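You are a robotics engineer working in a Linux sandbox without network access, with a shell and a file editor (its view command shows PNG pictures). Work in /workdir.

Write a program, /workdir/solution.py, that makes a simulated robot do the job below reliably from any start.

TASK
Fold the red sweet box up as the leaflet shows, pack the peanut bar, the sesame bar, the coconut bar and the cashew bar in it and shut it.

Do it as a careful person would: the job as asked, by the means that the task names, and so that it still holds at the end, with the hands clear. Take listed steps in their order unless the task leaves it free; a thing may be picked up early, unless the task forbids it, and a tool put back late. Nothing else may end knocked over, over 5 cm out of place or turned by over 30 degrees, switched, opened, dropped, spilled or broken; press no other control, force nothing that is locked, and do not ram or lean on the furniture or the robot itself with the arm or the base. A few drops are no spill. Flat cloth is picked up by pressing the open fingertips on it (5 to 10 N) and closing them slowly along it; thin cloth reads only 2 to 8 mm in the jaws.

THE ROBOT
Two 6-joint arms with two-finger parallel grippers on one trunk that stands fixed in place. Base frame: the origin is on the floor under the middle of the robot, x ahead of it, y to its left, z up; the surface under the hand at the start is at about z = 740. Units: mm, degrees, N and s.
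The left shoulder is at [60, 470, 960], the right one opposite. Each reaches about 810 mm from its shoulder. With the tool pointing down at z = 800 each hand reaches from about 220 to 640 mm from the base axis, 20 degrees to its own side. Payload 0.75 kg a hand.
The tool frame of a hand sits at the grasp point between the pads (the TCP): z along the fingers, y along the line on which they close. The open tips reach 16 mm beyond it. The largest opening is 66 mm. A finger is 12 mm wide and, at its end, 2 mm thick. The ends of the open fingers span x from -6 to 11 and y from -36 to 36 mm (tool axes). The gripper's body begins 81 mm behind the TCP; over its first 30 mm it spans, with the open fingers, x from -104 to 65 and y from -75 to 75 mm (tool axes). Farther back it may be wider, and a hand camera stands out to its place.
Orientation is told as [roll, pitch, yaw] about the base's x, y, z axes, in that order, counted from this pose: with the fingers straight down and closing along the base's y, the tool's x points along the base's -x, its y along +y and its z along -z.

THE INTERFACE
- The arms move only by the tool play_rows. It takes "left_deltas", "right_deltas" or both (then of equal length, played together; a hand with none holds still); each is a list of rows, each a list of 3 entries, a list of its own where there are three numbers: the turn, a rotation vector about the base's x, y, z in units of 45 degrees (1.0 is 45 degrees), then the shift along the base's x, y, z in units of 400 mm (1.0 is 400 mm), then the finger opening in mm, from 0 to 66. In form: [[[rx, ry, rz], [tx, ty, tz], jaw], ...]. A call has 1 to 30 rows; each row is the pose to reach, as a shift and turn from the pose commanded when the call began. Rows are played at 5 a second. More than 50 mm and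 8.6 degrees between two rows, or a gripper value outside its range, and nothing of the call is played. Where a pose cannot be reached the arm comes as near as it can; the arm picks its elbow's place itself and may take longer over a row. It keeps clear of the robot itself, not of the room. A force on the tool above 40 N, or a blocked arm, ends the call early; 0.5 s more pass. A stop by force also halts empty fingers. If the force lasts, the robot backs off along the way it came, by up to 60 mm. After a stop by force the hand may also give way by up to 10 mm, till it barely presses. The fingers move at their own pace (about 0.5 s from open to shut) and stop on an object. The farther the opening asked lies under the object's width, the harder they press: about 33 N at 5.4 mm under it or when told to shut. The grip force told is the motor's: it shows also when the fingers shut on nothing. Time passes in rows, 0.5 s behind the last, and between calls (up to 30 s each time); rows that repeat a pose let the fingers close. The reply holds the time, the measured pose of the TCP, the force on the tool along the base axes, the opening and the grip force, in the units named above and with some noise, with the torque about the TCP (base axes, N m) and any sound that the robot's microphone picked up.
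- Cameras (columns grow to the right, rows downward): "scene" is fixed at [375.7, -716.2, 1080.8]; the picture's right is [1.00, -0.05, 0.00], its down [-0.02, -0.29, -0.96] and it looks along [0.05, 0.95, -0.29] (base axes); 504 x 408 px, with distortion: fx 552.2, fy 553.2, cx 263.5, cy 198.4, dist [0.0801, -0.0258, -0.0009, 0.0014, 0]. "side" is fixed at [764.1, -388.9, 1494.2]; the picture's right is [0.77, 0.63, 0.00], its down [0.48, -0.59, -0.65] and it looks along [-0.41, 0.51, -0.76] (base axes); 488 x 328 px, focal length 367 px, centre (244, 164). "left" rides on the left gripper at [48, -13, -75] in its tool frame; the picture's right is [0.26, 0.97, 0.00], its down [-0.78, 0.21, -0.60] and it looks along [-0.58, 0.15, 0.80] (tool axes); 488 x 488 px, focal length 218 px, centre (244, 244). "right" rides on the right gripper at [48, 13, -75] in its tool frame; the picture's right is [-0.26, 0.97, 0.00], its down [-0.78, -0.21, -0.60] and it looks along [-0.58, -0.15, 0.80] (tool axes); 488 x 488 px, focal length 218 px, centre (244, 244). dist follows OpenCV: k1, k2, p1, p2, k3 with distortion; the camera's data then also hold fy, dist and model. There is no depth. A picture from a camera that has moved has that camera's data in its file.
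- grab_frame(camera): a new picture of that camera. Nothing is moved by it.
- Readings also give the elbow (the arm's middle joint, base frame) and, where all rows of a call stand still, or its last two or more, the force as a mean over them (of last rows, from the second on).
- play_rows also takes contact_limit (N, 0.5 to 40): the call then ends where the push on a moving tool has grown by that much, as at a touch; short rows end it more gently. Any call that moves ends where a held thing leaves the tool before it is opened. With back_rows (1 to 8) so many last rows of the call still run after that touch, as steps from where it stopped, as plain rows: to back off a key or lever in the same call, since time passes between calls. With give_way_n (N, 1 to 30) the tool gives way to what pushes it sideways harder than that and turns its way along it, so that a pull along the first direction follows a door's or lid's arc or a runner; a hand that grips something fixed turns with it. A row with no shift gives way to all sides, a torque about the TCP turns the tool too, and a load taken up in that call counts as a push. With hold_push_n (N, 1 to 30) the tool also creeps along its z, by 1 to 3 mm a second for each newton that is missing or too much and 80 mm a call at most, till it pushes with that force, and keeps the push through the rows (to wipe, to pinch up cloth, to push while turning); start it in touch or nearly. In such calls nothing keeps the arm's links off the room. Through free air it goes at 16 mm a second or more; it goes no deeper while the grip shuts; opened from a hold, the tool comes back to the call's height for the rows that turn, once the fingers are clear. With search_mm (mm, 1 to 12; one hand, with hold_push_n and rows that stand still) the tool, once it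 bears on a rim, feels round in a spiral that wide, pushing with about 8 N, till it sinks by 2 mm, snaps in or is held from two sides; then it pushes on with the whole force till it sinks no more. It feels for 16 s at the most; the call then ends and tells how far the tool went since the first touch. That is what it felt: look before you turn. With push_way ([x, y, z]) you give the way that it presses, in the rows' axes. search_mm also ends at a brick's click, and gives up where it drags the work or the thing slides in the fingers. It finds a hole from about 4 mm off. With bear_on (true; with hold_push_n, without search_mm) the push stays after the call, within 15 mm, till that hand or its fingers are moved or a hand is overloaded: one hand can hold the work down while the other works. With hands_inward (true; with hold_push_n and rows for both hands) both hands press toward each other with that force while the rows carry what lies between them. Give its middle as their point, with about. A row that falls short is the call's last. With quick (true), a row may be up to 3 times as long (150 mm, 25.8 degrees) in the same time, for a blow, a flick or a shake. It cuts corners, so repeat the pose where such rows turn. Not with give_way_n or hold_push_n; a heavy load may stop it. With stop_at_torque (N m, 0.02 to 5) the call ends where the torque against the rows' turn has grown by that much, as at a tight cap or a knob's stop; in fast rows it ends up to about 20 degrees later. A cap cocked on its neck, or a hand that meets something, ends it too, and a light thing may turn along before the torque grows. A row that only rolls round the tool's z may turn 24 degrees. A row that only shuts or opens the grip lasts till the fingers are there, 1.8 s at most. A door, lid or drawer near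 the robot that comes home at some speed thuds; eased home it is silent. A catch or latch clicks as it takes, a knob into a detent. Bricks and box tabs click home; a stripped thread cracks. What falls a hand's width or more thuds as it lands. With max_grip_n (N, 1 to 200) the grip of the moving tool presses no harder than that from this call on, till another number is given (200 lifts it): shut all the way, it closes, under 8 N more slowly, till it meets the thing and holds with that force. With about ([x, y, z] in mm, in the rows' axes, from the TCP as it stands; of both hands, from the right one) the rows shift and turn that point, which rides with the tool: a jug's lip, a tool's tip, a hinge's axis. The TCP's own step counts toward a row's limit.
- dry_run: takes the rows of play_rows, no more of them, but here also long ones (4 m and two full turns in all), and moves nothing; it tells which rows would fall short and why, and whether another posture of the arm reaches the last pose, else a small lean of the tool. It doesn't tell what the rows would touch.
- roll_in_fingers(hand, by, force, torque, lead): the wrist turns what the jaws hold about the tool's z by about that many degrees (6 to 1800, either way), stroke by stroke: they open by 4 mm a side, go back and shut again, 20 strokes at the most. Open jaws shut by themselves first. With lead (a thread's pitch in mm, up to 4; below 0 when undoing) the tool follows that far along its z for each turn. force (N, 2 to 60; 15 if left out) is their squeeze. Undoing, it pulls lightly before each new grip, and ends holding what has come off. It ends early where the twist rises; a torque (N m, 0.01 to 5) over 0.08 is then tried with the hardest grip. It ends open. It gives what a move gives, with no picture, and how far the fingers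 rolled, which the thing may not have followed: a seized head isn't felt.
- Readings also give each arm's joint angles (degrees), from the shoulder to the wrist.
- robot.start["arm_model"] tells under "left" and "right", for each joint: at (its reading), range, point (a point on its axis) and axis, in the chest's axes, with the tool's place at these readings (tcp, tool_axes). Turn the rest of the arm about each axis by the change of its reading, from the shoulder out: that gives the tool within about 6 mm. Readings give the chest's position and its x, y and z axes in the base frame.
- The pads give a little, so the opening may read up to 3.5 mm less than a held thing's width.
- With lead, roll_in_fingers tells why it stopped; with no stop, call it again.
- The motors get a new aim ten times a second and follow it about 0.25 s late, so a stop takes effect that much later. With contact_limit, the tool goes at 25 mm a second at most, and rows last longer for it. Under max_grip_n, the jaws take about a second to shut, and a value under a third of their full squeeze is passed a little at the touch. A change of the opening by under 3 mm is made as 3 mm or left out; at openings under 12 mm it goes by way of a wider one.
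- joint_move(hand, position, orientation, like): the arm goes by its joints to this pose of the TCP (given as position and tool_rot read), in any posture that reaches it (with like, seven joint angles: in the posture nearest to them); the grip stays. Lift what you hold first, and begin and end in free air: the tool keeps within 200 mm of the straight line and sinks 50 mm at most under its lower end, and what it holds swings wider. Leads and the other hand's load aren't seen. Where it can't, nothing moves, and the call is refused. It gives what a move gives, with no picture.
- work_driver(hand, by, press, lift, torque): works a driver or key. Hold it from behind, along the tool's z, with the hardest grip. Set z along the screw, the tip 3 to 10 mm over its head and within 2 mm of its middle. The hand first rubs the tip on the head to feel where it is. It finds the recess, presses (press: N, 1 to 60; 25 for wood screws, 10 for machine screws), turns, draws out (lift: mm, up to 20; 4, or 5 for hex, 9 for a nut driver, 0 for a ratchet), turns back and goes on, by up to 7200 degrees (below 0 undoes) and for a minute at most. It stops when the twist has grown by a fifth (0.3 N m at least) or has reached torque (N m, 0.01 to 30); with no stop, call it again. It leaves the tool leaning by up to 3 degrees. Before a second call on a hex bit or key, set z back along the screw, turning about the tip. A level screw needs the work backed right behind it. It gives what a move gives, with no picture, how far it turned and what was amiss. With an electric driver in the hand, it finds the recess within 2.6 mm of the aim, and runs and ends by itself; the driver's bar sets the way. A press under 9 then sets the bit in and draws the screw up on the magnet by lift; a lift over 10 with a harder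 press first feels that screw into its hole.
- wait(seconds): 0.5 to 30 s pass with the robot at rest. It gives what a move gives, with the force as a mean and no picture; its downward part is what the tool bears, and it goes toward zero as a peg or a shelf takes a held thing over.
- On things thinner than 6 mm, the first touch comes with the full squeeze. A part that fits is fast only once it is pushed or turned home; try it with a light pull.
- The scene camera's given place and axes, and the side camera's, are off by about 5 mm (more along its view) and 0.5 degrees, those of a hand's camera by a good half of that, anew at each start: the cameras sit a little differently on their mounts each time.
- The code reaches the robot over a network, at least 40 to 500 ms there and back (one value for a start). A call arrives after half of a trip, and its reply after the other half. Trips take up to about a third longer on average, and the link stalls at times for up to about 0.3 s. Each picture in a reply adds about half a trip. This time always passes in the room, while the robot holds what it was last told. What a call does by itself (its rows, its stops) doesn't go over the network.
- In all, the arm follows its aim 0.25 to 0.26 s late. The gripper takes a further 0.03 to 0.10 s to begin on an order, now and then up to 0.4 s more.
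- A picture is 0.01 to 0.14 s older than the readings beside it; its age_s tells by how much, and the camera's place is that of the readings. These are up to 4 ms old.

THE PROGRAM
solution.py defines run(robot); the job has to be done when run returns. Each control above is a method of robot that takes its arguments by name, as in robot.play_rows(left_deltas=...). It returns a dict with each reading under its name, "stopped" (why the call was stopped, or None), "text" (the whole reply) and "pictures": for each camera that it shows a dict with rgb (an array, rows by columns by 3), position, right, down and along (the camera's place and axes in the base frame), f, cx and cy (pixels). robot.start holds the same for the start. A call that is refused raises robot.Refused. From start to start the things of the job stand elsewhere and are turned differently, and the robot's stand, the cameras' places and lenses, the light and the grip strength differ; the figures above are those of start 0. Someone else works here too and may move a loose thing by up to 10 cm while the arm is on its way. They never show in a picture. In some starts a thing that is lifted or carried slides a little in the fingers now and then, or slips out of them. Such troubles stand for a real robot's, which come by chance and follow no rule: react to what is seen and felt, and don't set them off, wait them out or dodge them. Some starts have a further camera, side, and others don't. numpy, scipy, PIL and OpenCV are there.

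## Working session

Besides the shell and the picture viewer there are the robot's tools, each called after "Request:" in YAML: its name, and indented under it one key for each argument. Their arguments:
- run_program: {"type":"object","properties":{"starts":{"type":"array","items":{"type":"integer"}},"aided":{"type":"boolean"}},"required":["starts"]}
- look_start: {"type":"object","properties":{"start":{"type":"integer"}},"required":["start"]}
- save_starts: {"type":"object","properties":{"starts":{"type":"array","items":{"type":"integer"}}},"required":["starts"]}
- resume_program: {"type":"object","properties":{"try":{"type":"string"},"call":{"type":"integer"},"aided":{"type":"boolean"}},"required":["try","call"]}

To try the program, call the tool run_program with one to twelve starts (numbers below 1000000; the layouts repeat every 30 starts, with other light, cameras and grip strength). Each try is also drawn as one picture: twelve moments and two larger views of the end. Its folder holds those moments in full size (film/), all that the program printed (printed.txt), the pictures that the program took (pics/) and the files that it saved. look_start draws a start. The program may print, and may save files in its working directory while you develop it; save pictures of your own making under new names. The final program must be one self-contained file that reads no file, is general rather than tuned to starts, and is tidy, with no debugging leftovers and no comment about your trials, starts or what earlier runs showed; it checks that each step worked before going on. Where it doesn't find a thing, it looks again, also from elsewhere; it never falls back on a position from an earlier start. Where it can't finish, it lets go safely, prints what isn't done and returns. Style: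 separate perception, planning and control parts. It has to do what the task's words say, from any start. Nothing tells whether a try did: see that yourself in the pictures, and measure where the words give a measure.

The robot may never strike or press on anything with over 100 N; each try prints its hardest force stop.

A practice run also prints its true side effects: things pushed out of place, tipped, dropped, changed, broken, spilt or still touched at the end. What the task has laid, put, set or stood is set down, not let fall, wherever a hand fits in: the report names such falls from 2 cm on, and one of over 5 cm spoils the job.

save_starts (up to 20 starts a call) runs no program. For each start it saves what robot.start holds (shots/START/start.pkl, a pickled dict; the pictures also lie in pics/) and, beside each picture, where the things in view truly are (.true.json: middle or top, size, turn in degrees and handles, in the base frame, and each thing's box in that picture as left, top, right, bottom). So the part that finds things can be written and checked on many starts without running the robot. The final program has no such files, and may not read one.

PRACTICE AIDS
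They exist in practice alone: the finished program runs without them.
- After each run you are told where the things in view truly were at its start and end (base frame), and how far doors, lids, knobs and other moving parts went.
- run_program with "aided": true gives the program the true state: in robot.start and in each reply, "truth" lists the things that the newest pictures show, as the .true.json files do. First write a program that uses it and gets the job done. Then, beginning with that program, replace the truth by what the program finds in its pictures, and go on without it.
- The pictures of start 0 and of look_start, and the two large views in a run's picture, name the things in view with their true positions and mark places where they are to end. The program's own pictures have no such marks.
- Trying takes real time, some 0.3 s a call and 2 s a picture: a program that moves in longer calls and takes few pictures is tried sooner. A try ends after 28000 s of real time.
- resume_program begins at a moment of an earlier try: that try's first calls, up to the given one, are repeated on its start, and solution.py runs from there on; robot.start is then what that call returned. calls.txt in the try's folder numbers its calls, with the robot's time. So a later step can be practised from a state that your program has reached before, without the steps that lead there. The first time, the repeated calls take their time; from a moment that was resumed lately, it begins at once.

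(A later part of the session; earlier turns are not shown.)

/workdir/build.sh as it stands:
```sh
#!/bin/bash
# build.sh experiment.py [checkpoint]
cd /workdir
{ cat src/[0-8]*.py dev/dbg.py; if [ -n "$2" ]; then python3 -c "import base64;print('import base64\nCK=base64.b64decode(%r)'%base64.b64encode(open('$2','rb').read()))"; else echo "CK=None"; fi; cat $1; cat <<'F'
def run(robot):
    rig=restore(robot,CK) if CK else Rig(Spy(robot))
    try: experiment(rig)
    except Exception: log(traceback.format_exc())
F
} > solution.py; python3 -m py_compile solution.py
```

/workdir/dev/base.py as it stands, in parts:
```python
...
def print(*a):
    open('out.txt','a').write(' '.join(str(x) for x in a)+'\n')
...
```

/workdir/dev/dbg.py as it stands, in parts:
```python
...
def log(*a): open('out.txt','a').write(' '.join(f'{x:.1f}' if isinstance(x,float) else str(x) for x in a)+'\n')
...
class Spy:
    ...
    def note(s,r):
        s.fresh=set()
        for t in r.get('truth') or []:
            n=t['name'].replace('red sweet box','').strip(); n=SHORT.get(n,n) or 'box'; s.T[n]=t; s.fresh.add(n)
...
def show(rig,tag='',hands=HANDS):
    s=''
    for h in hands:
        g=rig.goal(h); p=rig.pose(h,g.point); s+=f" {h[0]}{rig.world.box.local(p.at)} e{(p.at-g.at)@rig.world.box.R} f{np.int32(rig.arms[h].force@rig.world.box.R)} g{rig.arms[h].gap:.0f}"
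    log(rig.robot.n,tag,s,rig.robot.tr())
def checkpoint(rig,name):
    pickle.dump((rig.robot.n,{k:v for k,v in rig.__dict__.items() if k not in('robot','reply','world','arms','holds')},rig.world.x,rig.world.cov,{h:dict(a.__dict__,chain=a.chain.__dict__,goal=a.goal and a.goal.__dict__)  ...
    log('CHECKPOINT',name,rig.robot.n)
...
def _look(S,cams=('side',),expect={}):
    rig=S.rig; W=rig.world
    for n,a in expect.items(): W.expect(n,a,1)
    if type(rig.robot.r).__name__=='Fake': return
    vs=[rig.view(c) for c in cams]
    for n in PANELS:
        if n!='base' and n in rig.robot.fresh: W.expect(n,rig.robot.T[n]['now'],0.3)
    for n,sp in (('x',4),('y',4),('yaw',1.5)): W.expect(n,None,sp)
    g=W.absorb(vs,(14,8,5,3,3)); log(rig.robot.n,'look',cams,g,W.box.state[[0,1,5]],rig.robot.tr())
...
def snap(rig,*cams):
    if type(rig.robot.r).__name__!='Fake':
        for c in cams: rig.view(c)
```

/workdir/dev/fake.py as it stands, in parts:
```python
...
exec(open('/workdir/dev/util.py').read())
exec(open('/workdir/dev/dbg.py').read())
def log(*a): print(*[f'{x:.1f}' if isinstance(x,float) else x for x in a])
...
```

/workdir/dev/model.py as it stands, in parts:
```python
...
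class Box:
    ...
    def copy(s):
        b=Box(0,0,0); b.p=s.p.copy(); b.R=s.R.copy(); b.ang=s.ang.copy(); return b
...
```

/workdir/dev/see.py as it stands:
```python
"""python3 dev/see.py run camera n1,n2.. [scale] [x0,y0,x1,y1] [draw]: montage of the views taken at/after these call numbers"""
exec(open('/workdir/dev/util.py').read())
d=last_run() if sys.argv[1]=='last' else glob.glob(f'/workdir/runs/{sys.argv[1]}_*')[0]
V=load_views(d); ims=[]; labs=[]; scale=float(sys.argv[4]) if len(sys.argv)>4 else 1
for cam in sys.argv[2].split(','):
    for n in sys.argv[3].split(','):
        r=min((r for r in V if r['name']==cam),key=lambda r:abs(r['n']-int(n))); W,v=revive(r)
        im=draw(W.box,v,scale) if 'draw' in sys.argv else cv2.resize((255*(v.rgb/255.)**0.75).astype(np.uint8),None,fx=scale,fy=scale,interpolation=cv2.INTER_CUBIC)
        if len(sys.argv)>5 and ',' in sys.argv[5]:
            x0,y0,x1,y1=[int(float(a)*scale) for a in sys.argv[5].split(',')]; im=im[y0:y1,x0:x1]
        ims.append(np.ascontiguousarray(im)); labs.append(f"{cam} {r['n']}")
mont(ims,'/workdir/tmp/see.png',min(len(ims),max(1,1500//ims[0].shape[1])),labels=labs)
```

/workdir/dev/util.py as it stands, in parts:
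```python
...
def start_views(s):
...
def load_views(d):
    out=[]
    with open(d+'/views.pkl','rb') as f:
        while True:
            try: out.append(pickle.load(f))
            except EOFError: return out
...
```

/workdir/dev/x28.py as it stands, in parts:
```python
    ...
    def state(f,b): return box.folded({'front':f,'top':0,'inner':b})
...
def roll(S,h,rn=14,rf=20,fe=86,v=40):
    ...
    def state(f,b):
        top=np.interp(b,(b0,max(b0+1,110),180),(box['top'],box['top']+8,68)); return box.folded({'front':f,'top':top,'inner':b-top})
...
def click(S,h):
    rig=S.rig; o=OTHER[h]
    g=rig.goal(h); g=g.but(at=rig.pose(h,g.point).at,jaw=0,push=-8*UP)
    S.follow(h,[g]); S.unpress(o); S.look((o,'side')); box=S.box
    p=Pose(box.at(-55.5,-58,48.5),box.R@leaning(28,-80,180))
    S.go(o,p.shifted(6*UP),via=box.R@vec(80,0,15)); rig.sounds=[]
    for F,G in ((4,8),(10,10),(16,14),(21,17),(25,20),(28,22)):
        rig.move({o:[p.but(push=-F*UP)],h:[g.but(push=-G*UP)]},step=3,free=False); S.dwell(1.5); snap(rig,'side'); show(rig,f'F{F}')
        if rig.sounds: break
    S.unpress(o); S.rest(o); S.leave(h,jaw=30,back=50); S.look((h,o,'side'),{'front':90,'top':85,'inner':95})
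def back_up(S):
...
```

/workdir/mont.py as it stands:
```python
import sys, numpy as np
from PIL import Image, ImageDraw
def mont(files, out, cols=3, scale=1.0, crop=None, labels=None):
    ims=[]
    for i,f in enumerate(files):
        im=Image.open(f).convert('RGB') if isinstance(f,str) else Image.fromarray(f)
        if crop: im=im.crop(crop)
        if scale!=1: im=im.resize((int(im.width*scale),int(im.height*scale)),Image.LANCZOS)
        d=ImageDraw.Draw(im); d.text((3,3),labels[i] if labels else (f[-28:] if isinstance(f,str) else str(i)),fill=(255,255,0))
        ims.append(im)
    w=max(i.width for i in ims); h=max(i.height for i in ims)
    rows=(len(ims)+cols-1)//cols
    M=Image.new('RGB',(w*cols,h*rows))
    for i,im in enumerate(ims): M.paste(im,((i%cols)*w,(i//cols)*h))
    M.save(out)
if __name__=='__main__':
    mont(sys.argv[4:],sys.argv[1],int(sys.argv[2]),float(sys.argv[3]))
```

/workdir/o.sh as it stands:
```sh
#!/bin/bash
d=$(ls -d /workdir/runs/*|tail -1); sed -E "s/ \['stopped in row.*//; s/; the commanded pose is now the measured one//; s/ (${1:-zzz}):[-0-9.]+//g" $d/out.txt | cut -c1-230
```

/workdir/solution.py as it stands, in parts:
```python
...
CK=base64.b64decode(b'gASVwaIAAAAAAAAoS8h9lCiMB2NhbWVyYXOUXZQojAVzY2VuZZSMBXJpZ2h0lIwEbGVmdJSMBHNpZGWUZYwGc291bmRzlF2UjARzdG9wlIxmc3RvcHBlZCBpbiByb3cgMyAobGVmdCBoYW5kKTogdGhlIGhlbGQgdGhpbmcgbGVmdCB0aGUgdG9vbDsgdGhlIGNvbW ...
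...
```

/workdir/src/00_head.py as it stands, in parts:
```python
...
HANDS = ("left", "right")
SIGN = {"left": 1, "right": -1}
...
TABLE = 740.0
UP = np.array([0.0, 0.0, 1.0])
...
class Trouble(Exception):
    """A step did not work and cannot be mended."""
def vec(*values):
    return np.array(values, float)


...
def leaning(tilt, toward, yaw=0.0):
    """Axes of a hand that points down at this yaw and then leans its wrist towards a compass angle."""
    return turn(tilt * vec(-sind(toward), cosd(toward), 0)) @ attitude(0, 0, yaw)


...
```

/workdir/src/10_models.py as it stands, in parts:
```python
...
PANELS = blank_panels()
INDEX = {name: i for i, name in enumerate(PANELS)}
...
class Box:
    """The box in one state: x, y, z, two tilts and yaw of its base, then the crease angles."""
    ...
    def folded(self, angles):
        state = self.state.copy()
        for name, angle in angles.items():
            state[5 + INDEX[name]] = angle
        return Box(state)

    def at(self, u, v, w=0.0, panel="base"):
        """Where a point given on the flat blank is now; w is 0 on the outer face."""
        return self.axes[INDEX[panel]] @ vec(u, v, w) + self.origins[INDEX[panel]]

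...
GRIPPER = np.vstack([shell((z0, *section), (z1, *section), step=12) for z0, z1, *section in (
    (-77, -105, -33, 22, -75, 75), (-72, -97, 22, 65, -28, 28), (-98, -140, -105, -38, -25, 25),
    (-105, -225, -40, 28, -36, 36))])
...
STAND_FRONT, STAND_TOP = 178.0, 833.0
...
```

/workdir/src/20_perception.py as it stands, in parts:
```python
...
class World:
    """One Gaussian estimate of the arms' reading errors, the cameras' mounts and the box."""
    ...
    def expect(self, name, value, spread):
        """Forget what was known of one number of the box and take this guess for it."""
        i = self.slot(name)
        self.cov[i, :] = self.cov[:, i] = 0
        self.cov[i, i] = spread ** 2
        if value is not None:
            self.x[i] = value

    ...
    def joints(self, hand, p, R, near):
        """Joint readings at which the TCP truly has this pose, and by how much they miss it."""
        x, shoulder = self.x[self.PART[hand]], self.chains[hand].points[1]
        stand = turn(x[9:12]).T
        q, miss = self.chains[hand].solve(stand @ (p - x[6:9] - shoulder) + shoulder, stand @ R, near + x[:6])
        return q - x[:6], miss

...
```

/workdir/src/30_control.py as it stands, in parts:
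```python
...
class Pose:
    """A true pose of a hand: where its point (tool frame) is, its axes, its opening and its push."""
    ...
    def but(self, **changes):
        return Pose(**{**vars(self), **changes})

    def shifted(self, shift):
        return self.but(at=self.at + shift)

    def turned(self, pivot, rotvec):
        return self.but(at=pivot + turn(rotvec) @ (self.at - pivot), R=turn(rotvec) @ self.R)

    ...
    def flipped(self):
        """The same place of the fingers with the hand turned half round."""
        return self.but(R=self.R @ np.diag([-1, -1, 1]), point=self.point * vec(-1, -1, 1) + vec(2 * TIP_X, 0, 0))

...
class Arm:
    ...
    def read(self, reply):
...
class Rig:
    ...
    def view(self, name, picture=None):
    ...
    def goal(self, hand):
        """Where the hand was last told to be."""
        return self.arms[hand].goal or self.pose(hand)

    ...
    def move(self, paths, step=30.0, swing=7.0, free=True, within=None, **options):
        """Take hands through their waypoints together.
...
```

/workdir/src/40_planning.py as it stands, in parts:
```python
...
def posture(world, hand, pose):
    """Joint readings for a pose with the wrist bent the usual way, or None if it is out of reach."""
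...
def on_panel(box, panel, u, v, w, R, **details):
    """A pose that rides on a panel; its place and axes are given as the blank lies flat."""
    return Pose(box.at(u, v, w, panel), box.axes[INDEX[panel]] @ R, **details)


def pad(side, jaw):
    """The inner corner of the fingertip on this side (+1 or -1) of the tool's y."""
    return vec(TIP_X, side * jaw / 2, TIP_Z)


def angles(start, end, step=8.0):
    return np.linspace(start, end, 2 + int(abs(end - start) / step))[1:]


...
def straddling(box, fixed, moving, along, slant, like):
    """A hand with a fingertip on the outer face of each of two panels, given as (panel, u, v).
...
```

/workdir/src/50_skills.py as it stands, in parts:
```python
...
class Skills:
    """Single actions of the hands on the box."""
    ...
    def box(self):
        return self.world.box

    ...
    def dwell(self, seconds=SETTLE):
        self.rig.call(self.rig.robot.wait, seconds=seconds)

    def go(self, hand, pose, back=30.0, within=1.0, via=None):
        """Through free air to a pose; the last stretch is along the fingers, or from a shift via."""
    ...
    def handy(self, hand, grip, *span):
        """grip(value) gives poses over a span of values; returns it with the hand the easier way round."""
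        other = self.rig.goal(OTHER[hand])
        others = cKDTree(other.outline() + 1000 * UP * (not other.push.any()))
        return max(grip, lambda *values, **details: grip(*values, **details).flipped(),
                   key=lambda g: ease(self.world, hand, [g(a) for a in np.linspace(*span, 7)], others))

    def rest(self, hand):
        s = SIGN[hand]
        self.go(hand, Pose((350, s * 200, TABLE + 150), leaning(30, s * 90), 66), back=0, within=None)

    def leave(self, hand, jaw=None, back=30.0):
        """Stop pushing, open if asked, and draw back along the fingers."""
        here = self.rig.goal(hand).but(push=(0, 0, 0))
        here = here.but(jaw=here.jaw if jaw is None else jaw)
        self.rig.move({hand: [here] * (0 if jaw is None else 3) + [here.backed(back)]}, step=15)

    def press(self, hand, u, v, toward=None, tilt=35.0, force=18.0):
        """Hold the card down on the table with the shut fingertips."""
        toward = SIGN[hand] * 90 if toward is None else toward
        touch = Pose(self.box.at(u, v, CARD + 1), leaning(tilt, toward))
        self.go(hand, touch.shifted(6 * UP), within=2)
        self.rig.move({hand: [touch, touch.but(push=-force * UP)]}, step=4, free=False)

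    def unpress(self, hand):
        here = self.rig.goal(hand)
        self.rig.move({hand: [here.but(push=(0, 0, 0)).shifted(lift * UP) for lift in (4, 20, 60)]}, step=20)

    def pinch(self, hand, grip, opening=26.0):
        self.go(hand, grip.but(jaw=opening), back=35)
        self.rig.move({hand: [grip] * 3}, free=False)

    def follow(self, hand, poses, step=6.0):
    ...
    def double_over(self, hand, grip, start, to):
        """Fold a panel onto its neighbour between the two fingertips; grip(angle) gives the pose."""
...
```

```bash
cd /workdir && ./o.sh 'lbe|rbe|lfe|rfe' | grep -v 'held thing'
```

```text
211 gap  l[-62.5  39.   28. ] e[ 3.5 -1.  -0.4] f[-2  1  3] g37 front:89.3 top:20.3 inner:46.9 ls:80.8 box[393  45 741] y-81
225 130 F[-1.7 -0.  -5.3]  l[-65.4  45.1  27.5] e[0.4 5.1 1.9] f[-6 -6  7] g27 front:87.5 top:36.2 inner:89.8 ls:82.4 box[393  45 741] y-81
   ? call 230  left {'hand': 0}
   ? call 231  left {'hand': 0}
   ? call 232  right {'hand': -2}
   ? call 233  left {'hand': -1}
   ? call 234  left {'hand': 0}
   ? call 235  left {'hand': 0}
236 160 F[-3.4  0.   3.5]  l[-66.4  40.   19.2] e[-1.8  0.  -2.4] f[18 10 -7] g18 front:90.3 top:44.6 inner:121.9 ls:86.9 box[392  45 741] y-81
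   ? call 237  left {'hand': 0}
   ? call 238  left {'hand': 0}
   ? call 239  left {'hand': 0}
   ? call 240  left {'hand': 0}
247 shut  l[-63.1  39.3  21.5] e[ 1.  -0.7 -0.1] f[16  3 -8] g9 front:90.7 top:54.4 inner:122.3 ls:87.3 box[391  45 742] y-81
CHECKPOINT shut 247
251 look ('right', 'side') 195 [388.2  45.3 -81. ] front:90.6 top:60.0 inner:119.3 ls:87.5 box[391  45 741] y-82
257 F4  l[-63.7  45.1  20.5] e[ 0.1  0.6 -1. ] f[-5 -2 16] g8 r[-55.4 -58.2  47. ] e[ 0.1 -0.2 -1.5] f[ 2 -2 10] g0 front:90.6 top:60.6 inner:118.8 ls:87.6 rs:87.6 box[391  45 742] y-82
260 F10  l[-63.9  45.   20.5] e[-0.1  0.5 -1. ] f[-4 -2 14] g8 r[-55.6 -58.   46.7] e[-0.1  0.  -1.8] f[-1  0 16] g0 front:90.5 top:62.3 inner:117.2 ls:87.6 rs:87.6 box[391  45 742] y-82
  !call 261 stopped None ['heard: click, click']
263 F16  l[-64.1  45.1  18.2] e[-0.3  0.7 -3.3] f[-2 -1 18] g9 r[-55.  -58.2  44.6] e[ 0.5 -0.2 -3.9] f[ 3 -2 20] g0 front:89.8 top:80.9 inner:99.6 ls:88.6 rs:88.6 box[391  45 742] y-82
Traceback (most recent call last):
  File "solution.py", line 1282, in run
    try: experiment(rig)
         ~~~~~~~~~~^^^^^
  File "solution.py", line 1275, in experiment
    roll(S,h); click(S,h); checkpoint(rig,'locked')
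               ~~~~~^^^^^
  File "solution.py", line 1240, in click
    S.unpress(o); S.rest(o); S.leave(h,jaw=30,back=50); S.look((h,o,'side'),{'front':90,'top':85,'inner':95})
                  ~~~~~~^^^
  File "solution.py", line 941, in rest
    self.go(hand, Pose((350, s * 200, TABLE + 150), leaning(30, s * 90), 66), back=0, within=None)
    ~~~~~~~^^^^^^^^^^^^^^^^^^^^^^^^^^^^^^^^^^^^^^^^^^^^^^^^^^^^^^^^^^^^^^^^^^^^^^^^^^^^^^^^^^^^^^^
  File "solution.py", line 927, in go
    way = route(self.world, hand, rig.goal(hand), near, rig.bulk(other))
  File "solution.py", line 853, in route
    raise Trouble(f"the {hand} hand finds no free way to {np.round(end.at)}")
<run_path>.Trouble: the right hand finds no free way to [ 350. -200.  890.]
```

```bash
cd /workdir && python3 - <<'E'
s=open('src/50_skills.py').read()
i=s.index('    def unpress'); j=s.index('    def pinch')
s=s[:i]+'''    def unpress(self, hand, away=60 * UP):
        here = self.rig.goal(hand).but(push=(0, 0, 0))
        self.rig.move({hand: [here.shifted(shift) for shift in (4 * UP, 14 * UP, away)]}, step=20)

'''+s[j:]
open('src/50_skills.py','w').write(s)
s=open('dev/x28.py').read()
s=s.replace('''        rig.move({o:[p.but(push=-F*UP)],h:[g.but(push=-G*UP)]},step=3,free=False); S.dwell(1.5); snap(rig,'side'); show(rig,f'F{F}')
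        if rig.sounds: break
    S.unpress(o); S.rest(o);''','''        heard=bool(rig.sounds)
        rig.move({o:[p.but(push=-F*UP)],h:[g.but(push=-G*UP)]},step=3,free=False); S.dwell(1.5)
        if heard: break
    snap(rig,'side'); show(rig,f'F{F}'); S.unpress(o,box.R@vec(90,0,25)); S.rest(o);''')
s=s.replace("    roll(S,h); click(S,h);","    if CK is None: roll(S,h)\n    click(S,h);")
open('dev/x28.py','w').write(s)
E
timeout 500 python3 dev/fake.py dev/x28.py 388 45 -81 2>&1 | grep -v '^  -' | tail -12;  ./build.sh dev/x28.py runs/041_start2/shut.ck
```

```text
   ? call 15  left {'hand': 0}
   ? call 16  left {'hand': 0}
33 F28  l[-64.1  40.   21.6] e[0. 0. 0.] f[0 0 0] g0 r[-55.5 -58.   48.5] e[ 0. -0. -0.] f[0 0 0] g0 
left
   ? call 51  right {'limit': 0}
   ? call 52  right {'limit': 0}
   ? call 53  right {'limit': -1}
right
   ? call 69  right {'flap': 0}
calls 75 rows 580 cpu 3
```

Request:
resume_program:
  try: "041_start2"
  call: 247
  aided: true

```text
start 2: the program ran to its end; ended at 798 s after 109 calls; force stops 1, the hardest at 40 N; side effects: sweet box is still touched; picture: runs/042_start2/film.png
truly, at the start (base frame, mm): red sweet box middle [380.0, -21.0, 741.0], turned -91.0 degrees; peanut bar middle [338.0, 253.0, 748.0], turned -105.0 degrees; red sweet box inside top [381.0, -21.0, 743.0], turned -91.0 degrees; sesame bar middle [489.0, 209.0, 748.0], turned 85.0 degrees; coconut bar middle [281.0, -263.0, 748.0], turned 62.0 degrees; cashew bar middle [376.0, -287.0, 748.0], turned 52.0 degrees; red sweet box right side middle [377.0, -144.0, 741.0], turned to 0.0 degrees (shut 90.0, open 0.0); red sweet box right back ear middle [459.0, -145.0, 741.0], turned to 0.0 degrees (shut 90.0, open 0.0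); red sweet box right front ear middle [292.0, -141.0, 741.0], turned to -0.0 degrees (shut 90.0, open 0.0); red sweet box back wall middle [463.0, -24.0, 741.0], turned to -0.0 degrees (shut 90.0, open 0.0); red sweet box right lid wing middle [541.0, -138.0, 741.0], turned to 0.0 degrees (shut 90.0, open 0.0); red sweet box front wall middle [296.0, -19.0, 741.0], turned to -0.0 degrees (shut 90.0, open 0.0); red sweet box wall top middle [273.0, -19.0, 741.0], turned to -0.0 degrees (shut 90.0, open 0.0); red sweet box inner wall middle [249.0, -18.0, 741.0], turned to 0.0 degrees (shut 90.0, open 0.0); red sweet box lid middle [541.0, -26.0, 741.0], turned to -0.0 degrees (shut 90.0, open 0.0); red sweet box left front ear middle [298.0, 103.0, 741.0], turned to -0.0 degrees (shut 90.0, open 0.0)
truly, at the end (base frame, mm): red sweet box middle [393.0, 50.0, 741.0], turned -170.0 degrees; peanut bar middle [338.0, 253.0, 748.0], turned -105.0 degrees; red sweet box inside top [394.0, 48.0, 743.0], turned -170.0 degrees; sesame bar middle [494.0, 212.0, 748.0], turned 89.0 degrees; coconut bar middle [281.0, -263.0, 748.0], turned 62.0 degrees; cashew bar middle [419.0, -256.0, 748.0], turned 65.0 degrees; red sweet box back wall middle [407.0, -29.0, 752.0], turned to 29.9 degrees (shut 90.0, open 0.0); red sweet box inner wall middle [384.0, 105.0, 763.0], turned to 95.2 degrees (shut 90.0, open 0.0); red sweet box front wall middle [383.0, 112.0, 762.0], turned to 89.3 degrees (shut 90.0, open 0.0); red sweet box wall top middle [383.0, 109.0, 783.0], turned to 83.8 degrees (shut 90.0, open 0.0); red sweet box left back ear middle [482.0, 2.0, 762.0], turned to 81.4 degrees (shut 90.0, open 0.0); red sweet box right lid wing middle [307.0, -107.0, 806.0],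 turned to 1.5 degrees (shut 90.0, open 0.0); red sweet box right back ear middle [326.0, -25.0, 762.0], turned to 81.4 degrees (shut 90.0, open 0.0); red sweet box left side middle [494.0, 67.0, 762.0], turned to 88.5 degrees (shut 90.0, open 0.0); red sweet box lid flap middle [425.0, -137.0, 856.0], turned to -0.4 degrees (shut 90.0, open 0.0); red sweet box right side middle [293.0, 33.0, 762.0], turned to 88.5 degrees (shut 90.0, open 0.0)
truly, parts that move: red sweet box right side turns from 90 (shut) to 0 (open) degrees: 0 at the start, 0 to 89 on the way, 88.5 at the end; red sweet box right back ear turns from 90 (shut) to 0 (open) degrees: 0 at the start, 0 to 86.6 on the way, 81.4 at the end; red sweet box right front ear turns from 90 (shut) to 0 (open) degrees: -0 at the start, -0 to 92.7 on the way, 89.5 at the end; red sweet box back wall turns from 90 (shut) to 0 (open) degrees: -0 at the start, -0.2 to 60.3 on the way, 29.9 at the end; red sweet box right lid wing turns from 90 (shut) to 0 (open) degrees: 0 at the start, 0 to 13.6 on the way, 1.5 at the end; red sweet box front wall turns from 90 (shut) to 0 (open) degrees: -0 at the start, -0 to 90.8 on the way, 89.3 at the end; red sweet box wall top turns from 90 (shut) to 0 (open) degrees: -0 at the start, -0 to 88.3 on the way, 83.8 at the end; red sweet box inner wall turns from 90 (shut) to 0 (open) degrees: 0 at the start, 0 to 123.5 on the way, 95.2 at the end
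```

```bash
cd /workdir && ./o.sh 'lfe|rfe' | grep -v 'held thing'
```

```text
251 look ('right', 'side') 192 [388.4  45.4 -81. ] front:90.6 top:60.1 inner:119.3 ls:87.5 lbe:79.0 rbe:79.8 box[391  45 741] y-82
  !call 261 stopped None ['heard: click, click']
265 F21  l[-63.8  44.9  16.5] e[-0.1  0.6 -5. ] f[ 0  0 17] g9 r[-53.1 -58.4  43.8] e[ 2.4 -0.4 -4.7] f[10 -5 25] g0 front:89.7 top:87.0 inner:93.7 ls:88.8 lbe:79.0 rs:88.8 rbe:79.7 box[391  45 742] y-82
271 look ('left', 'right', 'side') 468 [387.4  45.4 -81.2] front:89.3 top:85.8 inner:93.2 ls:89.0 lbe:79.0 rs:89.0 rbe:79.7 box[391  46 741] y-81
CHECKPOINT locked 271
279 tilted  l[-62.7  -2.7  19.7] e[-1.  -2.7 -2.7] f[12  6 -6] g9 r[232.1 -75.  152.8] e[-4.6 -0.4  2.8] f[0 1 0] g66 front:89.4 top:85.6 inner:95.0 ls:89.0 lbe:79.0 rs:89.0 rbe:79.7 box[388  47 748] y-81 TILT6
286 under  l[-62.3  -3.4  21.2] e[-0.6 -3.4 -1.2] f[ 5  2 -4] g9 r[239.3  -0.8  14.6] e[-0.7 -0.8 -1.4] f[-1  9 -8] g66 front:89.4 top:85.6 inner:95.0 ls:89.0 rs:89.0 box[387  46 750] y-81 TILT6
292 pressed  r[239.7  -1.4  15.8] e[-0.3 -1.4 -0.2] f[-1  6 -6] g66 front:89.3 top:83.9 inner:95.1 back:4.3 lid:3.5 ls:88.9 lbe:78.9 rbe:79.7 box[388  47 741] y-81
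295 lifted  r[206.    0.7  92.1] e[ 3.4  0.7 -1.7] f[ 0  1 -8] g45 front:89.3 top:83.9 inner:95.1 back:22.2 lid:13.1 flap:1.4 ls:88.8 lbe:79.2 rs:88.9 rbe:79.7 box[388  47 741] y-81
296 pinched  r[204.5   0.8  94. ] e[ 3.   0.8 -0.9] f[0 1 2] g2 front:89.3 top:83.9 inner:95.1 back:23.7 lid:11.9 flap:-0.9 ls:88.5 lbe:79.3 rs:88.7 rbe:80.0 box[388  47 741] y-81
299 held  r[ 74.2   1.7 167.7] e[ 5.5  1.7 -1.1] f[10 -9  0] g2 front:89.3 top:83.8 inner:95.1 back:60.3 lid:33.4 flap:-3.7 ls:88.5 lbe:86.5 rs:88.5 rbe:86.6 box[389  46 741] y-81
303 look ('right', 'side') 237 [385.6  46.2 -81. ] front:89.3 top:83.8 inner:95.1 back:29.3 flap:-0.6 ls:88.5 lbe:81.2 rs:88.5 rbe:81.3 box[389  46 741] y-81
CHECKPOINT back 303
left
312 held  r[182.6  99.7  85.2] e[19.  13.3  3.5] f[ 2 11 -5] g0 front:89.3 top:83.8 inner:95.1 back:32.7 ls:88.5 lbe:82.2 lw:0.8 rs:88.5 rbe:82.2 box[387  41 741] y-85
316 look ('right', 'side') 296 [382.1  43.8 -84.4] front:89.3 top:83.8 inner:95.1 back:29.6 ls:88.6 lbe:81.4 lw:0.8 rs:88.6 rbe:81.4 box[387  41 741] y-85
   ? call 317  right {'lid': 0, 'flap': 0}
   ? call 320  right {'table': -14}
321 at 31  r[164.  119.2  69.7] e[-0.2  3.3 -0.6] f[-1  6 -7] g40 front:89.3 top:83.8 inner:95.1 back:29.6 ls:88.6 lbe:81.4 lw:0.8 rs:88.6 rbe:81.4 box[387  41 741] y-85
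   ? call 322  right {'table': -3}
322 at 61  r[161.  110.4  75.7] e[ 0.8  1.8 -1.7] f[-1 13 -8] g37 front:89.3 top:83.8 inner:95.1 back:29.5 lid:16.0 ls:88.6 lbe:81.4 lw:0.8 rs:88.6 rbe:81.4 box[387  41 741] y-85
323 at 91  r[158.9 101.9  79.4] e[ 0.3  3.6 -1. ] f[-2 11 -9] g31 front:89.3 top:83.8 inner:95.1 back:29.9 lid:16.2 ls:88.6 lbe:81.5 lw:0.8 rs:88.6 rbe:81.5 box[387  41 741] y-85
324 at 121  r[159.8  91.8  78.6] e[0.2 4.2 0.2] f[-2 12 -8] g23 front:89.3 top:83.8 inner:95.1 back:30.5 lid:16.6 ls:88.6 lbe:81.7 lw:0.8 rbe:81.7 box[387  41 741] y-85
325 at 143  r[163.8  87.9  75.8] e[1.7 6.6 1.6] f[-2 16 -8] g16 front:89.3 top:83.8 inner:95.1 back:30.3 lid:16.3 ls:88.6 lbe:81.6 lw:0.8 rbe:81.6 box[387  41 741] y-85
326 held  r[163.6  87.7  77.1] e[1.5 6.5 2.9] f[-1  6 -5] g16 front:89.3 top:83.8 inner:95.1 back:30.7 lid:16.3 ls:88.6 lbe:81.8 lw:0.8 rbe:81.8 box[387  41 741] y-85
329 look ('right', 'side') 215 [385.2  40.1 -85.4] front:89.3 top:83.8 inner:95.1 back:30.0 ls:88.6 lbe:81.6 lw:0.8 rs:88.6 rbe:81.6 box[387  41 741] y-85
right
337 held  r[167.5 -94.1  77.7] e[ 4.8 -7.7 -5.1] f[  8 -13   7] g0 front:89.3 top:83.8 inner:95.2 back:22.1 ls:88.6 lbe:79.2 rs:88.6 rbe:79.9 rw:9.3 box[395  47 741] y-81
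341 look ('right', 'side') 282 [391.   49.5 -81.4] front:89.3 top:83.8 inner:95.2 back:29.4 ls:88.4 lbe:81.2 rs:88.5 rbe:81.3 rw:1.5 box[395  47 741] y-81
   ? call 342  right {'table': -12, 'lid': 0, 'flap': 0}
   ? call 343  right {'table': -12}
   ? call 344  right {'table': -12}
   ? call 345  right {'table': -12}
  !call 345 stopped stopped in row 4 (right hand): the force on the tool passed its limit at 40 N (the readings are from after the stop)
   ? call 347  right {'table': -10}
348 at 32  r[ 167.2 -117.9   67.8] e[ 3.1 -2.1 -2.8] f[-1  4 -8] g41 front:89.3 top:83.8 inner:95.2 back:29.3 lid:15.7 ls:88.5 lbe:81.2 rs:88.5 rbe:81.3 rw:1.5 box[393  49 741] y-81
349 at 62  r[ 162.4 -110.2   75.4] e[ 2.3 -1.8 -2.1] f[ 0  0 -6] g38 front:89.3 top:83.8 inner:95.2 back:29.3 lid:15.7 ls:88.5 lbe:81.2 rs:88.5 rbe:81.3 rw:1.5 box[393  49 741] y-81
350 at 92  r[ 160.  -101.6   78.2] e[ 1.5 -3.5 -2.2] f[ 1  0 -6] g31 front:89.3 top:83.8 inner:95.2 back:29.6 lid:16.2 ls:88.5 lbe:81.3 rbe:81.3 rw:1.5 box[393  49 741] y-81
351 at 122  r[160.8 -92.   74.3] e[ 1.2 -4.6 -4.1] f[ 0 -6  3] g22 front:89.3 top:83.8 inner:95.2 back:29.8 lid:16.2 ls:88.5 lbe:81.4 rbe:81.4 rw:1.5 box[393  49 741] y-81
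352 at 143  r[161.5 -91.7  70. ] e[ -0.6 -10.4  -4.2] f[ 4 -9  6] g17 front:89.3 top:83.8 inner:95.2 back:27.8 lid:18.7 ls:88.5 lbe:80.8 rbe:80.9 rw:1.5 box[393  49 741] y-81
353 held  r[161.4 -90.2  69.8] e[-0.6 -8.9 -4.4] f[ 3 -6  5] g17 front:89.3 top:83.8 inner:95.2 back:27.7 lid:18.7 ls:88.5 lbe:80.8 rbe:80.8 rw:1.5 box[393  50 741] y-80
356 look ('right', 'side') 221 [390.1  52.5 -80.8] front:89.3 top:83.8 inner:95.2 back:29.9 ls:88.5 lbe:81.4 rs:88.5 rbe:81.4 rw:1.5 box[393  50 741] y-80
CHECKPOINT wings 356
```

```bash
cd /workdir && rm -f tmp/*.png; python3 - <<'E'
exec(open('/workdir/dev/util.py').read())
V=load_views('runs/042_start2'); print([(r['name'],r['n']) for r in V if r['name']!='side'])
E
python3 dev/see.py last left 269 1 && cp tmp/see.png tmp/a.png && python3 dev/see.py last right 270,302 1 && python3 -c "
import cv2,numpy as np
a=cv2.imread('tmp/a.png');b=cv2.imread('tmp/see.png');cv2.imwrite('tmp/b.png',np.hstack([a,b]))"
```

```text
[('right', 250), ('left', 269), ('right', 270), ('right', 279), ('right', 286), ('right', 292), ('right', 295), ('right', 302), ('right', 315), ('right', 328), ('right', 340), ('right', 355)]
```

View /workdir/tmp/b.png

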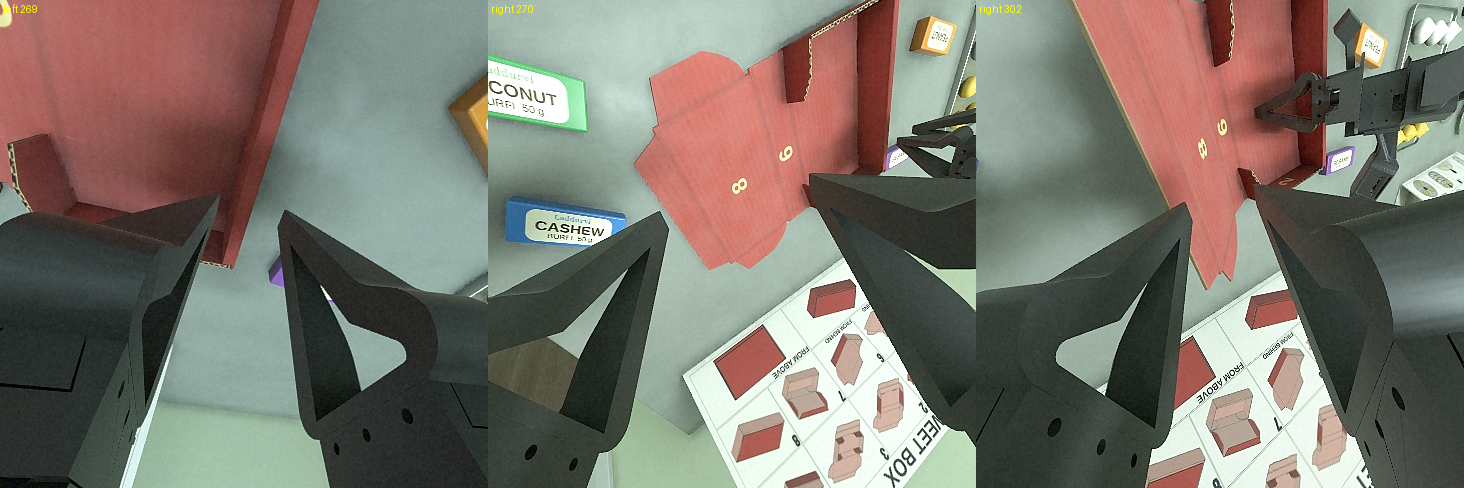

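```bash
cd /workdir && python3 - <<'E'
s=open('dev/dbg.py').read()
s=s.replace('''    vs=[rig.view(c) for c in cams]
    for n in PANELS:
        if n!='base' and n in rig.robot.fresh: W.expect(n,rig.robot.T[n]['now'],0.3)
''','''    vs=[]; seen=set()
    for c in cams: vs.append(rig.view(c)); seen|=rig.robot.fresh
    rig.robot.fresh=seen
    for n in PANELS:
        if n!='base' and n in seen: W.expect(n,rig.robot.T[n]['now'],0.3)
        elif n in expect: log('   not seen:',n); W.expect(n,None,6)
''')
open('dev/dbg.py','w').write(s)
E
cat > dev/x29.py <<'E'
ALL=('right','side','scene')
def back_up(S):
    rig=S.rig; h='right'; o='left'; box=S.box; U=box.R[:,0]
    hold=Pose(box.at(-59.2,0,22),box.R@leaning(0,180,90)); S.pinch(o,hold,30)
    S.follow(o,[hold.turned(box.at(-64,0,0),-box.R[:,1]*a).but(push=-2*UP) for a in (3,6.5)])
    def grip(k,l,pull=0):
        p=on_panel(box.folded({'back':k,'lid':l}),'flap',231,-20,1.5,leaning(90,0,90)); return p.but(push=-pull*p.R[:,2])
    def under(k,l,depth,tilt,jaw=44):
        R=box.R@leaning(tilt,0,90); return Pose(box.folded({'back':k,'lid':l}).at(251.2,-20,0,'flap')+depth*R[:,2],R,jaw,pad(-np.sign(R[2,1]),jaw))
    a=Pose(box.at(240,-20,6),box.R@leaning(44,0,90),66); a=a.but(point=pad(-np.sign(a.R[2,1]),66))
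    S.go(h,a.shifted(26*U),back=20); S.follow(h,[a,a.shifted(10*UP)],step=8)
    S.leave(o,jaw=30,back=45); S.press(o,10,35,box.yaw+180,tilt=27,force=22)
    S.follow(h,[under(9,7,16,48,56),under(16,10,19,54),under(23,13,20,54)],step=8)
    S.follow(h,[under(23,13,20,54,j) for j in (30,18,8)]+[grip(23,13)]*3); S.note('pinched')
    for k,l,T in ((38,16,6),(54,19,8),(72,20,8),(88,20,7)):
        S.follow(h,[grip(k,l,T)],step=12); snap(rig,'side'); S.note(f'{k},{l}')
    S.dwell(); S.follow(h,[grip(70,14),grip(50,9)],step=15); S.leave(h,jaw=30,back=40); S.look(ALL,{'back':49,'lid':9})
def wing(S,side,to=118):
    rig=S.rig; h='right'; s=SIGN[side]; n=side+' wing'; box=S.box
    R=leaning(90,s*10,s*10+90)
    def grip(a): return on_panel(box.folded({n:a}),n,190,s*120,1.5,R)
    grip=S.handy(h,grip,0,to); S.pinch(h,grip(0)); S.note('pinched'); S.follow(h,[grip(a) for a in angles(0,to)]); S.dwell(); snap(rig,'side',h); S.note('held')
    S.follow(h,[grip(a) for a in angles(to,to*.6)]); S.leave(h,jaw=20,back=45); S.look(ALL,{n:69})
def wing_v(S,side,to=143,r=21):
    rig=S.rig; h='right'; s=SIGN[side]; n=side+' wing'; box=S.box
    if box[n]<45: raise Trouble('wing')
    def grip(a):
        B=box.folded({n:a}); return straddling(B,('lid',185,s*(97.1-r)),(n,185,s*(97.1+r)),-B.axes[INDEX['lid']][:,0],0,B.axes[INDEX['lid']][:,2])
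    S.double_over(h,S.handy(h,grip,box[n],to),box[n],to); snap(rig,'side',h); S.note('held'); S.leave(h,jaw=50,back=45); S.look(ALL,{n:85})
def hold_front(S,h,force=20):
    box=S.box; p=Pose(box.at(-59,0,45),box.R@leaning(30,180,90))
    S.go(h,p.shifted(6*UP),within=2); S.rig.move({h:[p,p.but(push=-force*UP)]},step=4,free=False)
def flap(S,to=100):
    rig=S.rig; h='right'; S.unpress('left'); hold_front(S,'left'); box=S.box; k0=box['back']
    def grip(a): return on_panel(box.folded({'back':k0-12*min(1,a/to),'flap':a}),'flap',229,-30,1.5,leaning(90,0,90))
    S.pinch(h,grip(0)); S.follow(h,[grip(a) for a in angles(0,to)],step=10); S.dwell(); snap(rig,'side',h); S.note('held')
    S.follow(h,[grip(a) for a in angles(to,to*.56)],step=10); S.leave(h,jaw=26,back=40); S.look(ALL,{'flap':56,'back':43,'lid':9})
def experiment(rig):
    S=Skills(rig)
    if CK is None: S.look((),{'left side':88,'right side':88,'front':90,'top':85,'inner':95,**{a+b:85 for a in HANDS for b in (' front ear',' back ear')}})
    back_up(S); checkpoint(rig,'back')
    for side in HANDS: log(side); wing(S,side); wing_v(S,side)
    checkpoint(rig,'wings'); flap(S); checkpoint(rig,'flap')
E
timeout 500 python3 dev/fake.py dev/x29.py 388 45 -81 2>&1 | tail -32;  ./build.sh dev/x29.py runs/042_start2/locked.ck
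```

```text
  - pinched l[43 45 84 31 31 18] r[ 20  30 109  72  56 -40]
  - 38,16 l[43 45 84 31 31 18] r[ 31  22 101  45  50  -5]
  - 54,19 l[43 45 84 31 31 18] r[43 26 82 15 61 28]
  - 72,20 l[43 45 84 31 31 18] r[54 44 47 -1 89 45]
   ? call 14  right {'hand': -21}
Traceback (most recent call last):
  File "/workdir/dev/fake.py", line 27, in <module>
    exec(open(sys.argv[1]).read()); t=time.time(); experiment(rig); print('calls',rig.robot.n,'rows',F.rows,'cpu %.0f'%(time.time()-t))
                                                   ~~~~~~~~~~^^^^^
  File "<string>", line 41, in experiment
  File "<string>", line 16, in back_up
  File "/workdir/src/50_skills.py", line 67, in follow
    if self.rig.move({hand: poses}, step=step, swing=5, free=False):
       ~~~~~~~~~~~~~^^^^^^^^^^^^^^^^^^^^^^^^^^^^^^^^^^^^^^^^^^^^^^^
  File "/workdir/src/30_control.py", line 134, in move
    done = self._play(self._interpolate(paths, step, swing), free, options)
  File "<string>", line 78, in _checked_play
  File "/workdir/src/30_control.py", line 193, in _play
    commands[hand], wanted[hand] = self._commands(hand, poses, free)
                                   ~~~~~~~~~~~~~~^^^^^^^^^^^^^^^^^^^
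  File "/workdir/src/30_control.py", line 167, in _commands
    raise Trouble(f"the {hand} hand cannot reach {np.round(pose.at)}")
Trouble: the right hand cannot reach [375.  -1. 905.]
```

```bash
cd /workdir && cat > dev/an17.py <<'E'
exec(open('/workdir/dev/util.py').read())
d,ch,vs,T=start_views(2); W=World(ch); far=cKDTree([[0,0,9999]])
def mar(h,poses):
    best=-99
    for ps in (poses,[p.flipped() for p in poses]):
        q=posture(W,h,ps[0]); m=99
        if q is None: continue
        lo,hi=W.chains[h].limits
        for p in ps:
            q,miss=W.joints(h,p.tcp,p.R,q); body=GRIPPER@p.R.T+p.tcp
            m=min(m,(q-lo).min()-20*miss,(hi-q).min(),q[4]-12,q[2]-22,np.maximum(body[:,0]-STAND_FRONT,body[:,2]-STAND_TOP).min()-10,(605+0.55*(body[:,2]-TABLE)-body[:,0]).min())
        best=max(best,m)
    return best
def tasks(B):
    t={}
    def g(k,l,p=0,v=-20,sl=0): return on_panel(B.folded({'back':k,'lid':l,'flap':p}),'flap',231,v,1.5,leaning(90,-sl,90-sl))
    t['swing']=('right',[Pose(B.at(266,-20,6),B.R@leaning(44,0,90)),g(23,13),g(54,19),g(72,20,-5),g(88,20,-12)])
    for side,s in SIGN.items():
        t[side+'w']=('right',[on_panel(B.folded({'back':49,'lid':9,side+' wing':a}),side+' wing',190,s*120,1.5,leaning(90,s*10,s*10+90)) for a in (0,40,80,118)])
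    t['flap']=('right',[g(49-12*a/100,9,a,-30) for a in (0,35,70,100)])
    t['hinge']=('right',[Pose(B.at(50,0,45),B.R@leaning(30,0,90))])
    t['hold']=('left',[Pose(B.at(10,35,3),leaning(27,B.yaw+180))])
    t['front']=('left',[Pose(B.at(-59,0,45),B.R@leaning(30,180,90))])
    t['guide']=('left',[Pose(B.at(-59,0,w),B.R@leaning(55,180,90)) for w in (46,90)])
    t['wall']=('left',[Pose(B.at(-59,0,22),B.R@leaning(0,180,90))])
    return t
res=[]
for yaw in (-100,-85,-70,-55):
  for x in (340,370,400):
    for y in (-60,-30,0,30):
        for n,v in zip(('x','y','yaw'),(x,y,yaw)): W.expect(n,v,1)
        m={k:round(mar(*t)) for k,t in tasks(W.box).items()}; res.append((min(m.values()),x,y,yaw,m))
for r in sorted(res,key=lambda r:-r[0])[:10]: print(r)
E
time python3 dev/an17.py
```

```text
(10, 370, -60, -85, {'swing': 37, 'leftw': 28, 'rightw': 10, 'flap': 21, 'hinge': 24, 'hold': 13, 'front': 19, 'guide': 20, 'wall': 15})
(10, 400, -30, -85, {'swing': 29, 'leftw': 19, 'rightw': 10, 'flap': 15, 'hinge': 28, 'hold': 13, 'front': 21, 'guide': 24, 'wall': 17})
(9, 400, 0, -85, {'swing': 18, 'leftw': 15, 'rightw': 9, 'flap': 9, 'hinge': 28, 'hold': 18, 'front': 20, 'guide': 26, 'wall': 22})
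(8, 400, -60, -85, {'swing': 34, 'leftw': 21, 'rightw': 13, 'flap': 20, 'hinge': 27, 'hold': 8, 'front': 23, 'guide': 22, 'wall': 11})
(8, 370, -60, -70, {'swing': 26, 'leftw': 8, 'rightw': 26, 'flap': 27, 'hinge': 34, 'hold': 16, 'front': 9, 'guide': 9, 'wall': 16})
(7, 370, -30, -85, {'swing': 33, 'leftw': 25, 'rightw': 7, 'flap': 16, 'hinge': 24, 'hold': 17, 'front': 17, 'guide': 23, 'wall': 21})
(6, 340, -60, -85, {'swing': 37, 'leftw': 33, 'rightw': 6, 'flap': 22, 'hinge': 21, 'hold': 16, 'front': 15, 'guide': 19, 'wall': 19})
(5, 370, 0, -85, {'swing': 27, 'leftw': 23, 'rightw': 5, 'flap': 11, 'hinge': 25, 'hold': 21, 'front': 16, 'guide': 25, 'wall': 25})
(4, 340, -30, -85, {'swing': 35, 'leftw': 31, 'rightw': 4, 'flap': 18, 'hinge': 21, 'hold': 21, 'front': 14, 'guide': 21, 'wall': 24})
(4, 370, 30, -85, {'swing': 10, 'leftw': 19, 'rightw': 4, 'flap': 4, 'hinge': 26, 'hold': 21, 'front': 16, 'guide': 28, 'wall': 29})
real	0m11.553s
user	0m11.399s
sys	0m0.068s
```

```bash
cd /workdir && python3 - <<'E'
s=open('dev/x29.py').read()
s=s.replace('''    hold=Pose(box.at(-59.2,0,22),box.R@leaning(0,180,90)); S.pinch(o,hold,30)
''','''    def wall(box): return Pose(box.at(-59.2,0,22),box.R@leaning(0,180,90))
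    S.pinch(o,wall(box),30); end=box.state.copy(); end[[0,1,5]]=398,0,-83
    S.follow(o,[wall(Box(end))],step=15)
    for n,v in zip(('x','y','yaw'),end[[0,1,5]]): S.world.expect(n,v,3)
    S.look(('right','scene')); box=S.box; hold=wall(box); U=box.R[:,0]
''')
s=s.replace('''    def grip(k,l,pull=0):
        p=on_panel(box.folded({'back':k,'lid':l}),'flap',231,-20,1.5,leaning(90,0,90)); return p.but(push=-pull*p.R[:,2])''','''    def grip(k,l,pull=0,lag=0):
        p=on_panel(box.folded({'back':k,'lid':l,'flap':-lag}),'flap',231,-35,1.5,leaning(90,0,90)); return p.but(push=-pull*p.R[:,2])''')
s=s.replace("251.2,-20,0","251.2,-35,0").replace("box.at(240,-20,6)","box.at(240,-35,6)")
s=s.replace('''for k,l,T in ((38,16,6),(54,19,8),(72,20,8),(88,20,7)):
        S.follow(h,[grip(k,l,T)]''','''for k,l,T,lag in ((38,16,6,6),(54,19,8,12),(72,20,8,16),(86,19,7,18)):
        S.follow(h,[grip(k,l,T,lag)]''').replace("grip(70,14),","grip(70,14,0,8),").replace("S.press(o,10,35,","S.press(o,10,45,")
open('dev/x29.py','w').write(s)
E
timeout 500 python3 dev/fake.py dev/x29.py 388 45 -81 2>&1 | tail -32;  ./build.sh dev/x29.py runs/042_start2/locked.ck
```

```text
  - pinched l[45 53 68 25 39 27] r[ 14  26 117  72  57 -46]
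  - 38,16 l[45 53 68 25 39 27] r[ 24  18 112  55  50 -20]
  - 54,19 l[45 53 68 25 39 27] r[ 35  17 101  33  51   9]
  - 72,20 l[45 53 68 25 39 27] r[46 25 81 11 64 35]
  - 86,19 l[45 53 68 25 39 27] r[53 36 62  2 79 45]
left
  - pinched l[45 53 68 25 39 27] r[24 57 41 33 82 10]
  - held l[45 53 68 25 39 27] r[  33   37   72   22   56 -100]
  - at 99 l[45 53 68 25 39 27] r[27 41 71 35 59 44]
  - at 129 l[45 53 68 25 39 27] r[27 41 72 35 59 29]
  - at 143 l[45 53 68 25 39 27] r[27 41 72 35 59 22]
  - held l[45 53 68 25 39 27] r[27 41 72 35 59 22]
  - held l[45 53 68 25 39 27] r[27 41 72 35 59 22]
right
  - pinched l[45 53 68 25 39 27] r[ 43   7 130  55  22  -8]
  - held l[45 53 68 25 39 27] r[ 41  17 108  29  48 132]
   ? call 37  right {'flap': 0}
  - at 99 l[45 53 68 25 39 27] r[ 38  15 118  46  38 -44]
  - at 129 l[45 53 68 25 39 27] r[ 37  15 117  46  38 -29]
  - at 143 l[45 53 68 25 39 27] r[ 37  15 117  46  38 -23]
  - held l[45 53 68 25 39 27] r[ 37  15 117  46  38 -23]
  - held l[45 53 68 25 39 27] r[ 37  15 117  46  38 -23]
  - held l[43 34 97 39 29 18] r[ 57  57  50 -35 115  47]
calls 52 rows 481 cpu 2
```

Request:
resume_program:
  try: "042_start2"
  call: 271
  aided: true

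```text
start 2: the program ran to its end; ended at 619 s after 15 calls; force stops 2, the hardest at 40 N; side effects: sweet box front is still touched; sweet box inner is still touched; bar cashew is still touched; picture: runs/043_start2/film.png
truly, at the start (base frame, mm): red sweet box middle [380.0, -21.0, 741.0], turned -91.0 degrees; peanut bar middle [338.0, 253.0, 748.0], turned -105.0 degrees; red sweet box inside top [381.0, -21.0, 743.0], turned -91.0 degrees; sesame bar middle [489.0, 209.0, 748.0], turned 85.0 degrees; coconut bar middle [281.0, -263.0, 748.0], turned 62.0 degrees; cashew bar middle [376.0, -287.0, 748.0], turned 52.0 degrees; red sweet box right side middle [377.0, -144.0, 741.0], turned to 0.0 degrees (shut 90.0, open 0.0); red sweet box right back ear middle [459.0, -145.0, 741.0], turned to 0.0 degrees (shut 90.0, open 0.0); red sweet box right front ear middle [292.0, -141.0, 741.0], turned to -0.0 degrees (shut 90.0, open 0.0); red sweet box back wall middle [463.0, -24.0, 741.0], turned to -0.0 degrees (shut 90.0, open 0.0); red sweet box right lid wing middle [541.0, -138.0, 741.0], turned to 0.0 degrees (shut 90.0, open 0.0); red sweet box front wall middle [296.0, -19.0, 741.0], turned to -0.0 degrees (shut 90.0, open 0.0); red sweet box wall top middle [273.0, -19.0, 741.0], turned to -0.0 degrees (shut 90.0, open 0.0); red sweet box inner wall middle [249.0, -18.0, 741.0], turned to 0.0 degrees (shut 90.0, open 0.0); red sweet box lid middle [541.0, -26.0, 741.0], turned to -0.0 degrees (shut 90.0, open 0.0); red sweet box left front ear middle [298.0, 103.0, 741.0], turned to -0.0 degrees (shut 90.0, open 0.0)
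truly, at the end (base frame, mm): red sweet box middle [401.0, 3.0, 747.0], turned -173.0 degrees; peanut bar middle [338.0, 253.0, 748.0], turned -105.0 degrees; red sweet box inside top [401.0, 1.0, 748.0], turned -173.0 degrees; sesame bar middle [494.0, 212.0, 748.0], turned 89.0 degrees; coconut bar middle [281.0, -263.0, 748.0], turned 62.0 degrees; cashew bar middle [385.0, -277.0, 749.0], turned 44.0 degrees; red sweet box wall top middle [393.0, 65.0, 783.0], turned to 85.4 degrees (shut 90.0, open 0.0); red sweet box inner wall middle [394.0, 60.0, 763.0], turned to 95.2 degrees (shut 90.0, open 0.0); red sweet box front wall middle [393.0, 66.0, 762.0], turned to 89.4 degrees (shut 90.0, open 0.0); red sweet box lid flap middle [430.0, -230.0, 765.0], turned to 0.0 degrees (shut 90.0, open 0.0); red sweet box left front ear middle [469.0, 72.0, 763.0], turned to 89.5 degrees (shut 90.0, open 0.0); red sweet box lid middle [420.0, -157.0, 760.0], turned to -0.0 degrees (shut 90.0, open 0.0); red sweet box left side middle [502.0, 17.0, 767.0], turned to 89.0 degrees (shut 90.0, open 0.0); red sweet box right side middle [299.0, -8.0, 767.0], turned to 89.0 degrees (shut 90.0, open 0.0); red sweet box right lid wing middle [310.0, -173.0, 760.0], turned to 0.1 degrees (shut 90.0, open 0.0); red sweet box left back ear middle [487.0, -49.0, 773.0], turned to 78.9 degrees (shut 90.0, open 0.0)
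truly, parts that move: red sweet box right side turns from 90 (shut) to 0 (open) degrees: 0 at the start, 0 to 89 on the way, 89 at the end; red sweet box right back ear turns from 90 (shut) to 0 (open) degrees: 0 at the start, 0 to 79.8 on the way, 79.7 at the end; red sweet box right front ear turns from 90 (shut) to 0 (open) degrees: -0 at the start, -0 to 89.5 on the way, 89.5 at the end; red sweet box back wall turns from 90 (shut) to 0 (open) degrees: -0 at the start, -0.4 to -0 on the way, -0.4 at the end; red sweet box right lid wing turns from 90 (shut) to 0 (open) degrees: 0 at the start, 0 to 0.1 on the way, 0.1 at the end; red sweet box front wall turns from 90 (shut) to 0 (open) degrees: -0 at the start, -0 to 90.7 on the way, 89.4 at the end; red sweet box wall top turns from 90 (shut) to 0 (open) degrees: -0 at the start, -0 to 88.3 on the way, 85.4 at the end; red sweet box inner wall turns from 90 (shut) to 0 (open) degrees: 0 at the start, 0 to 122.3 on the way, 95.2 at the end
```

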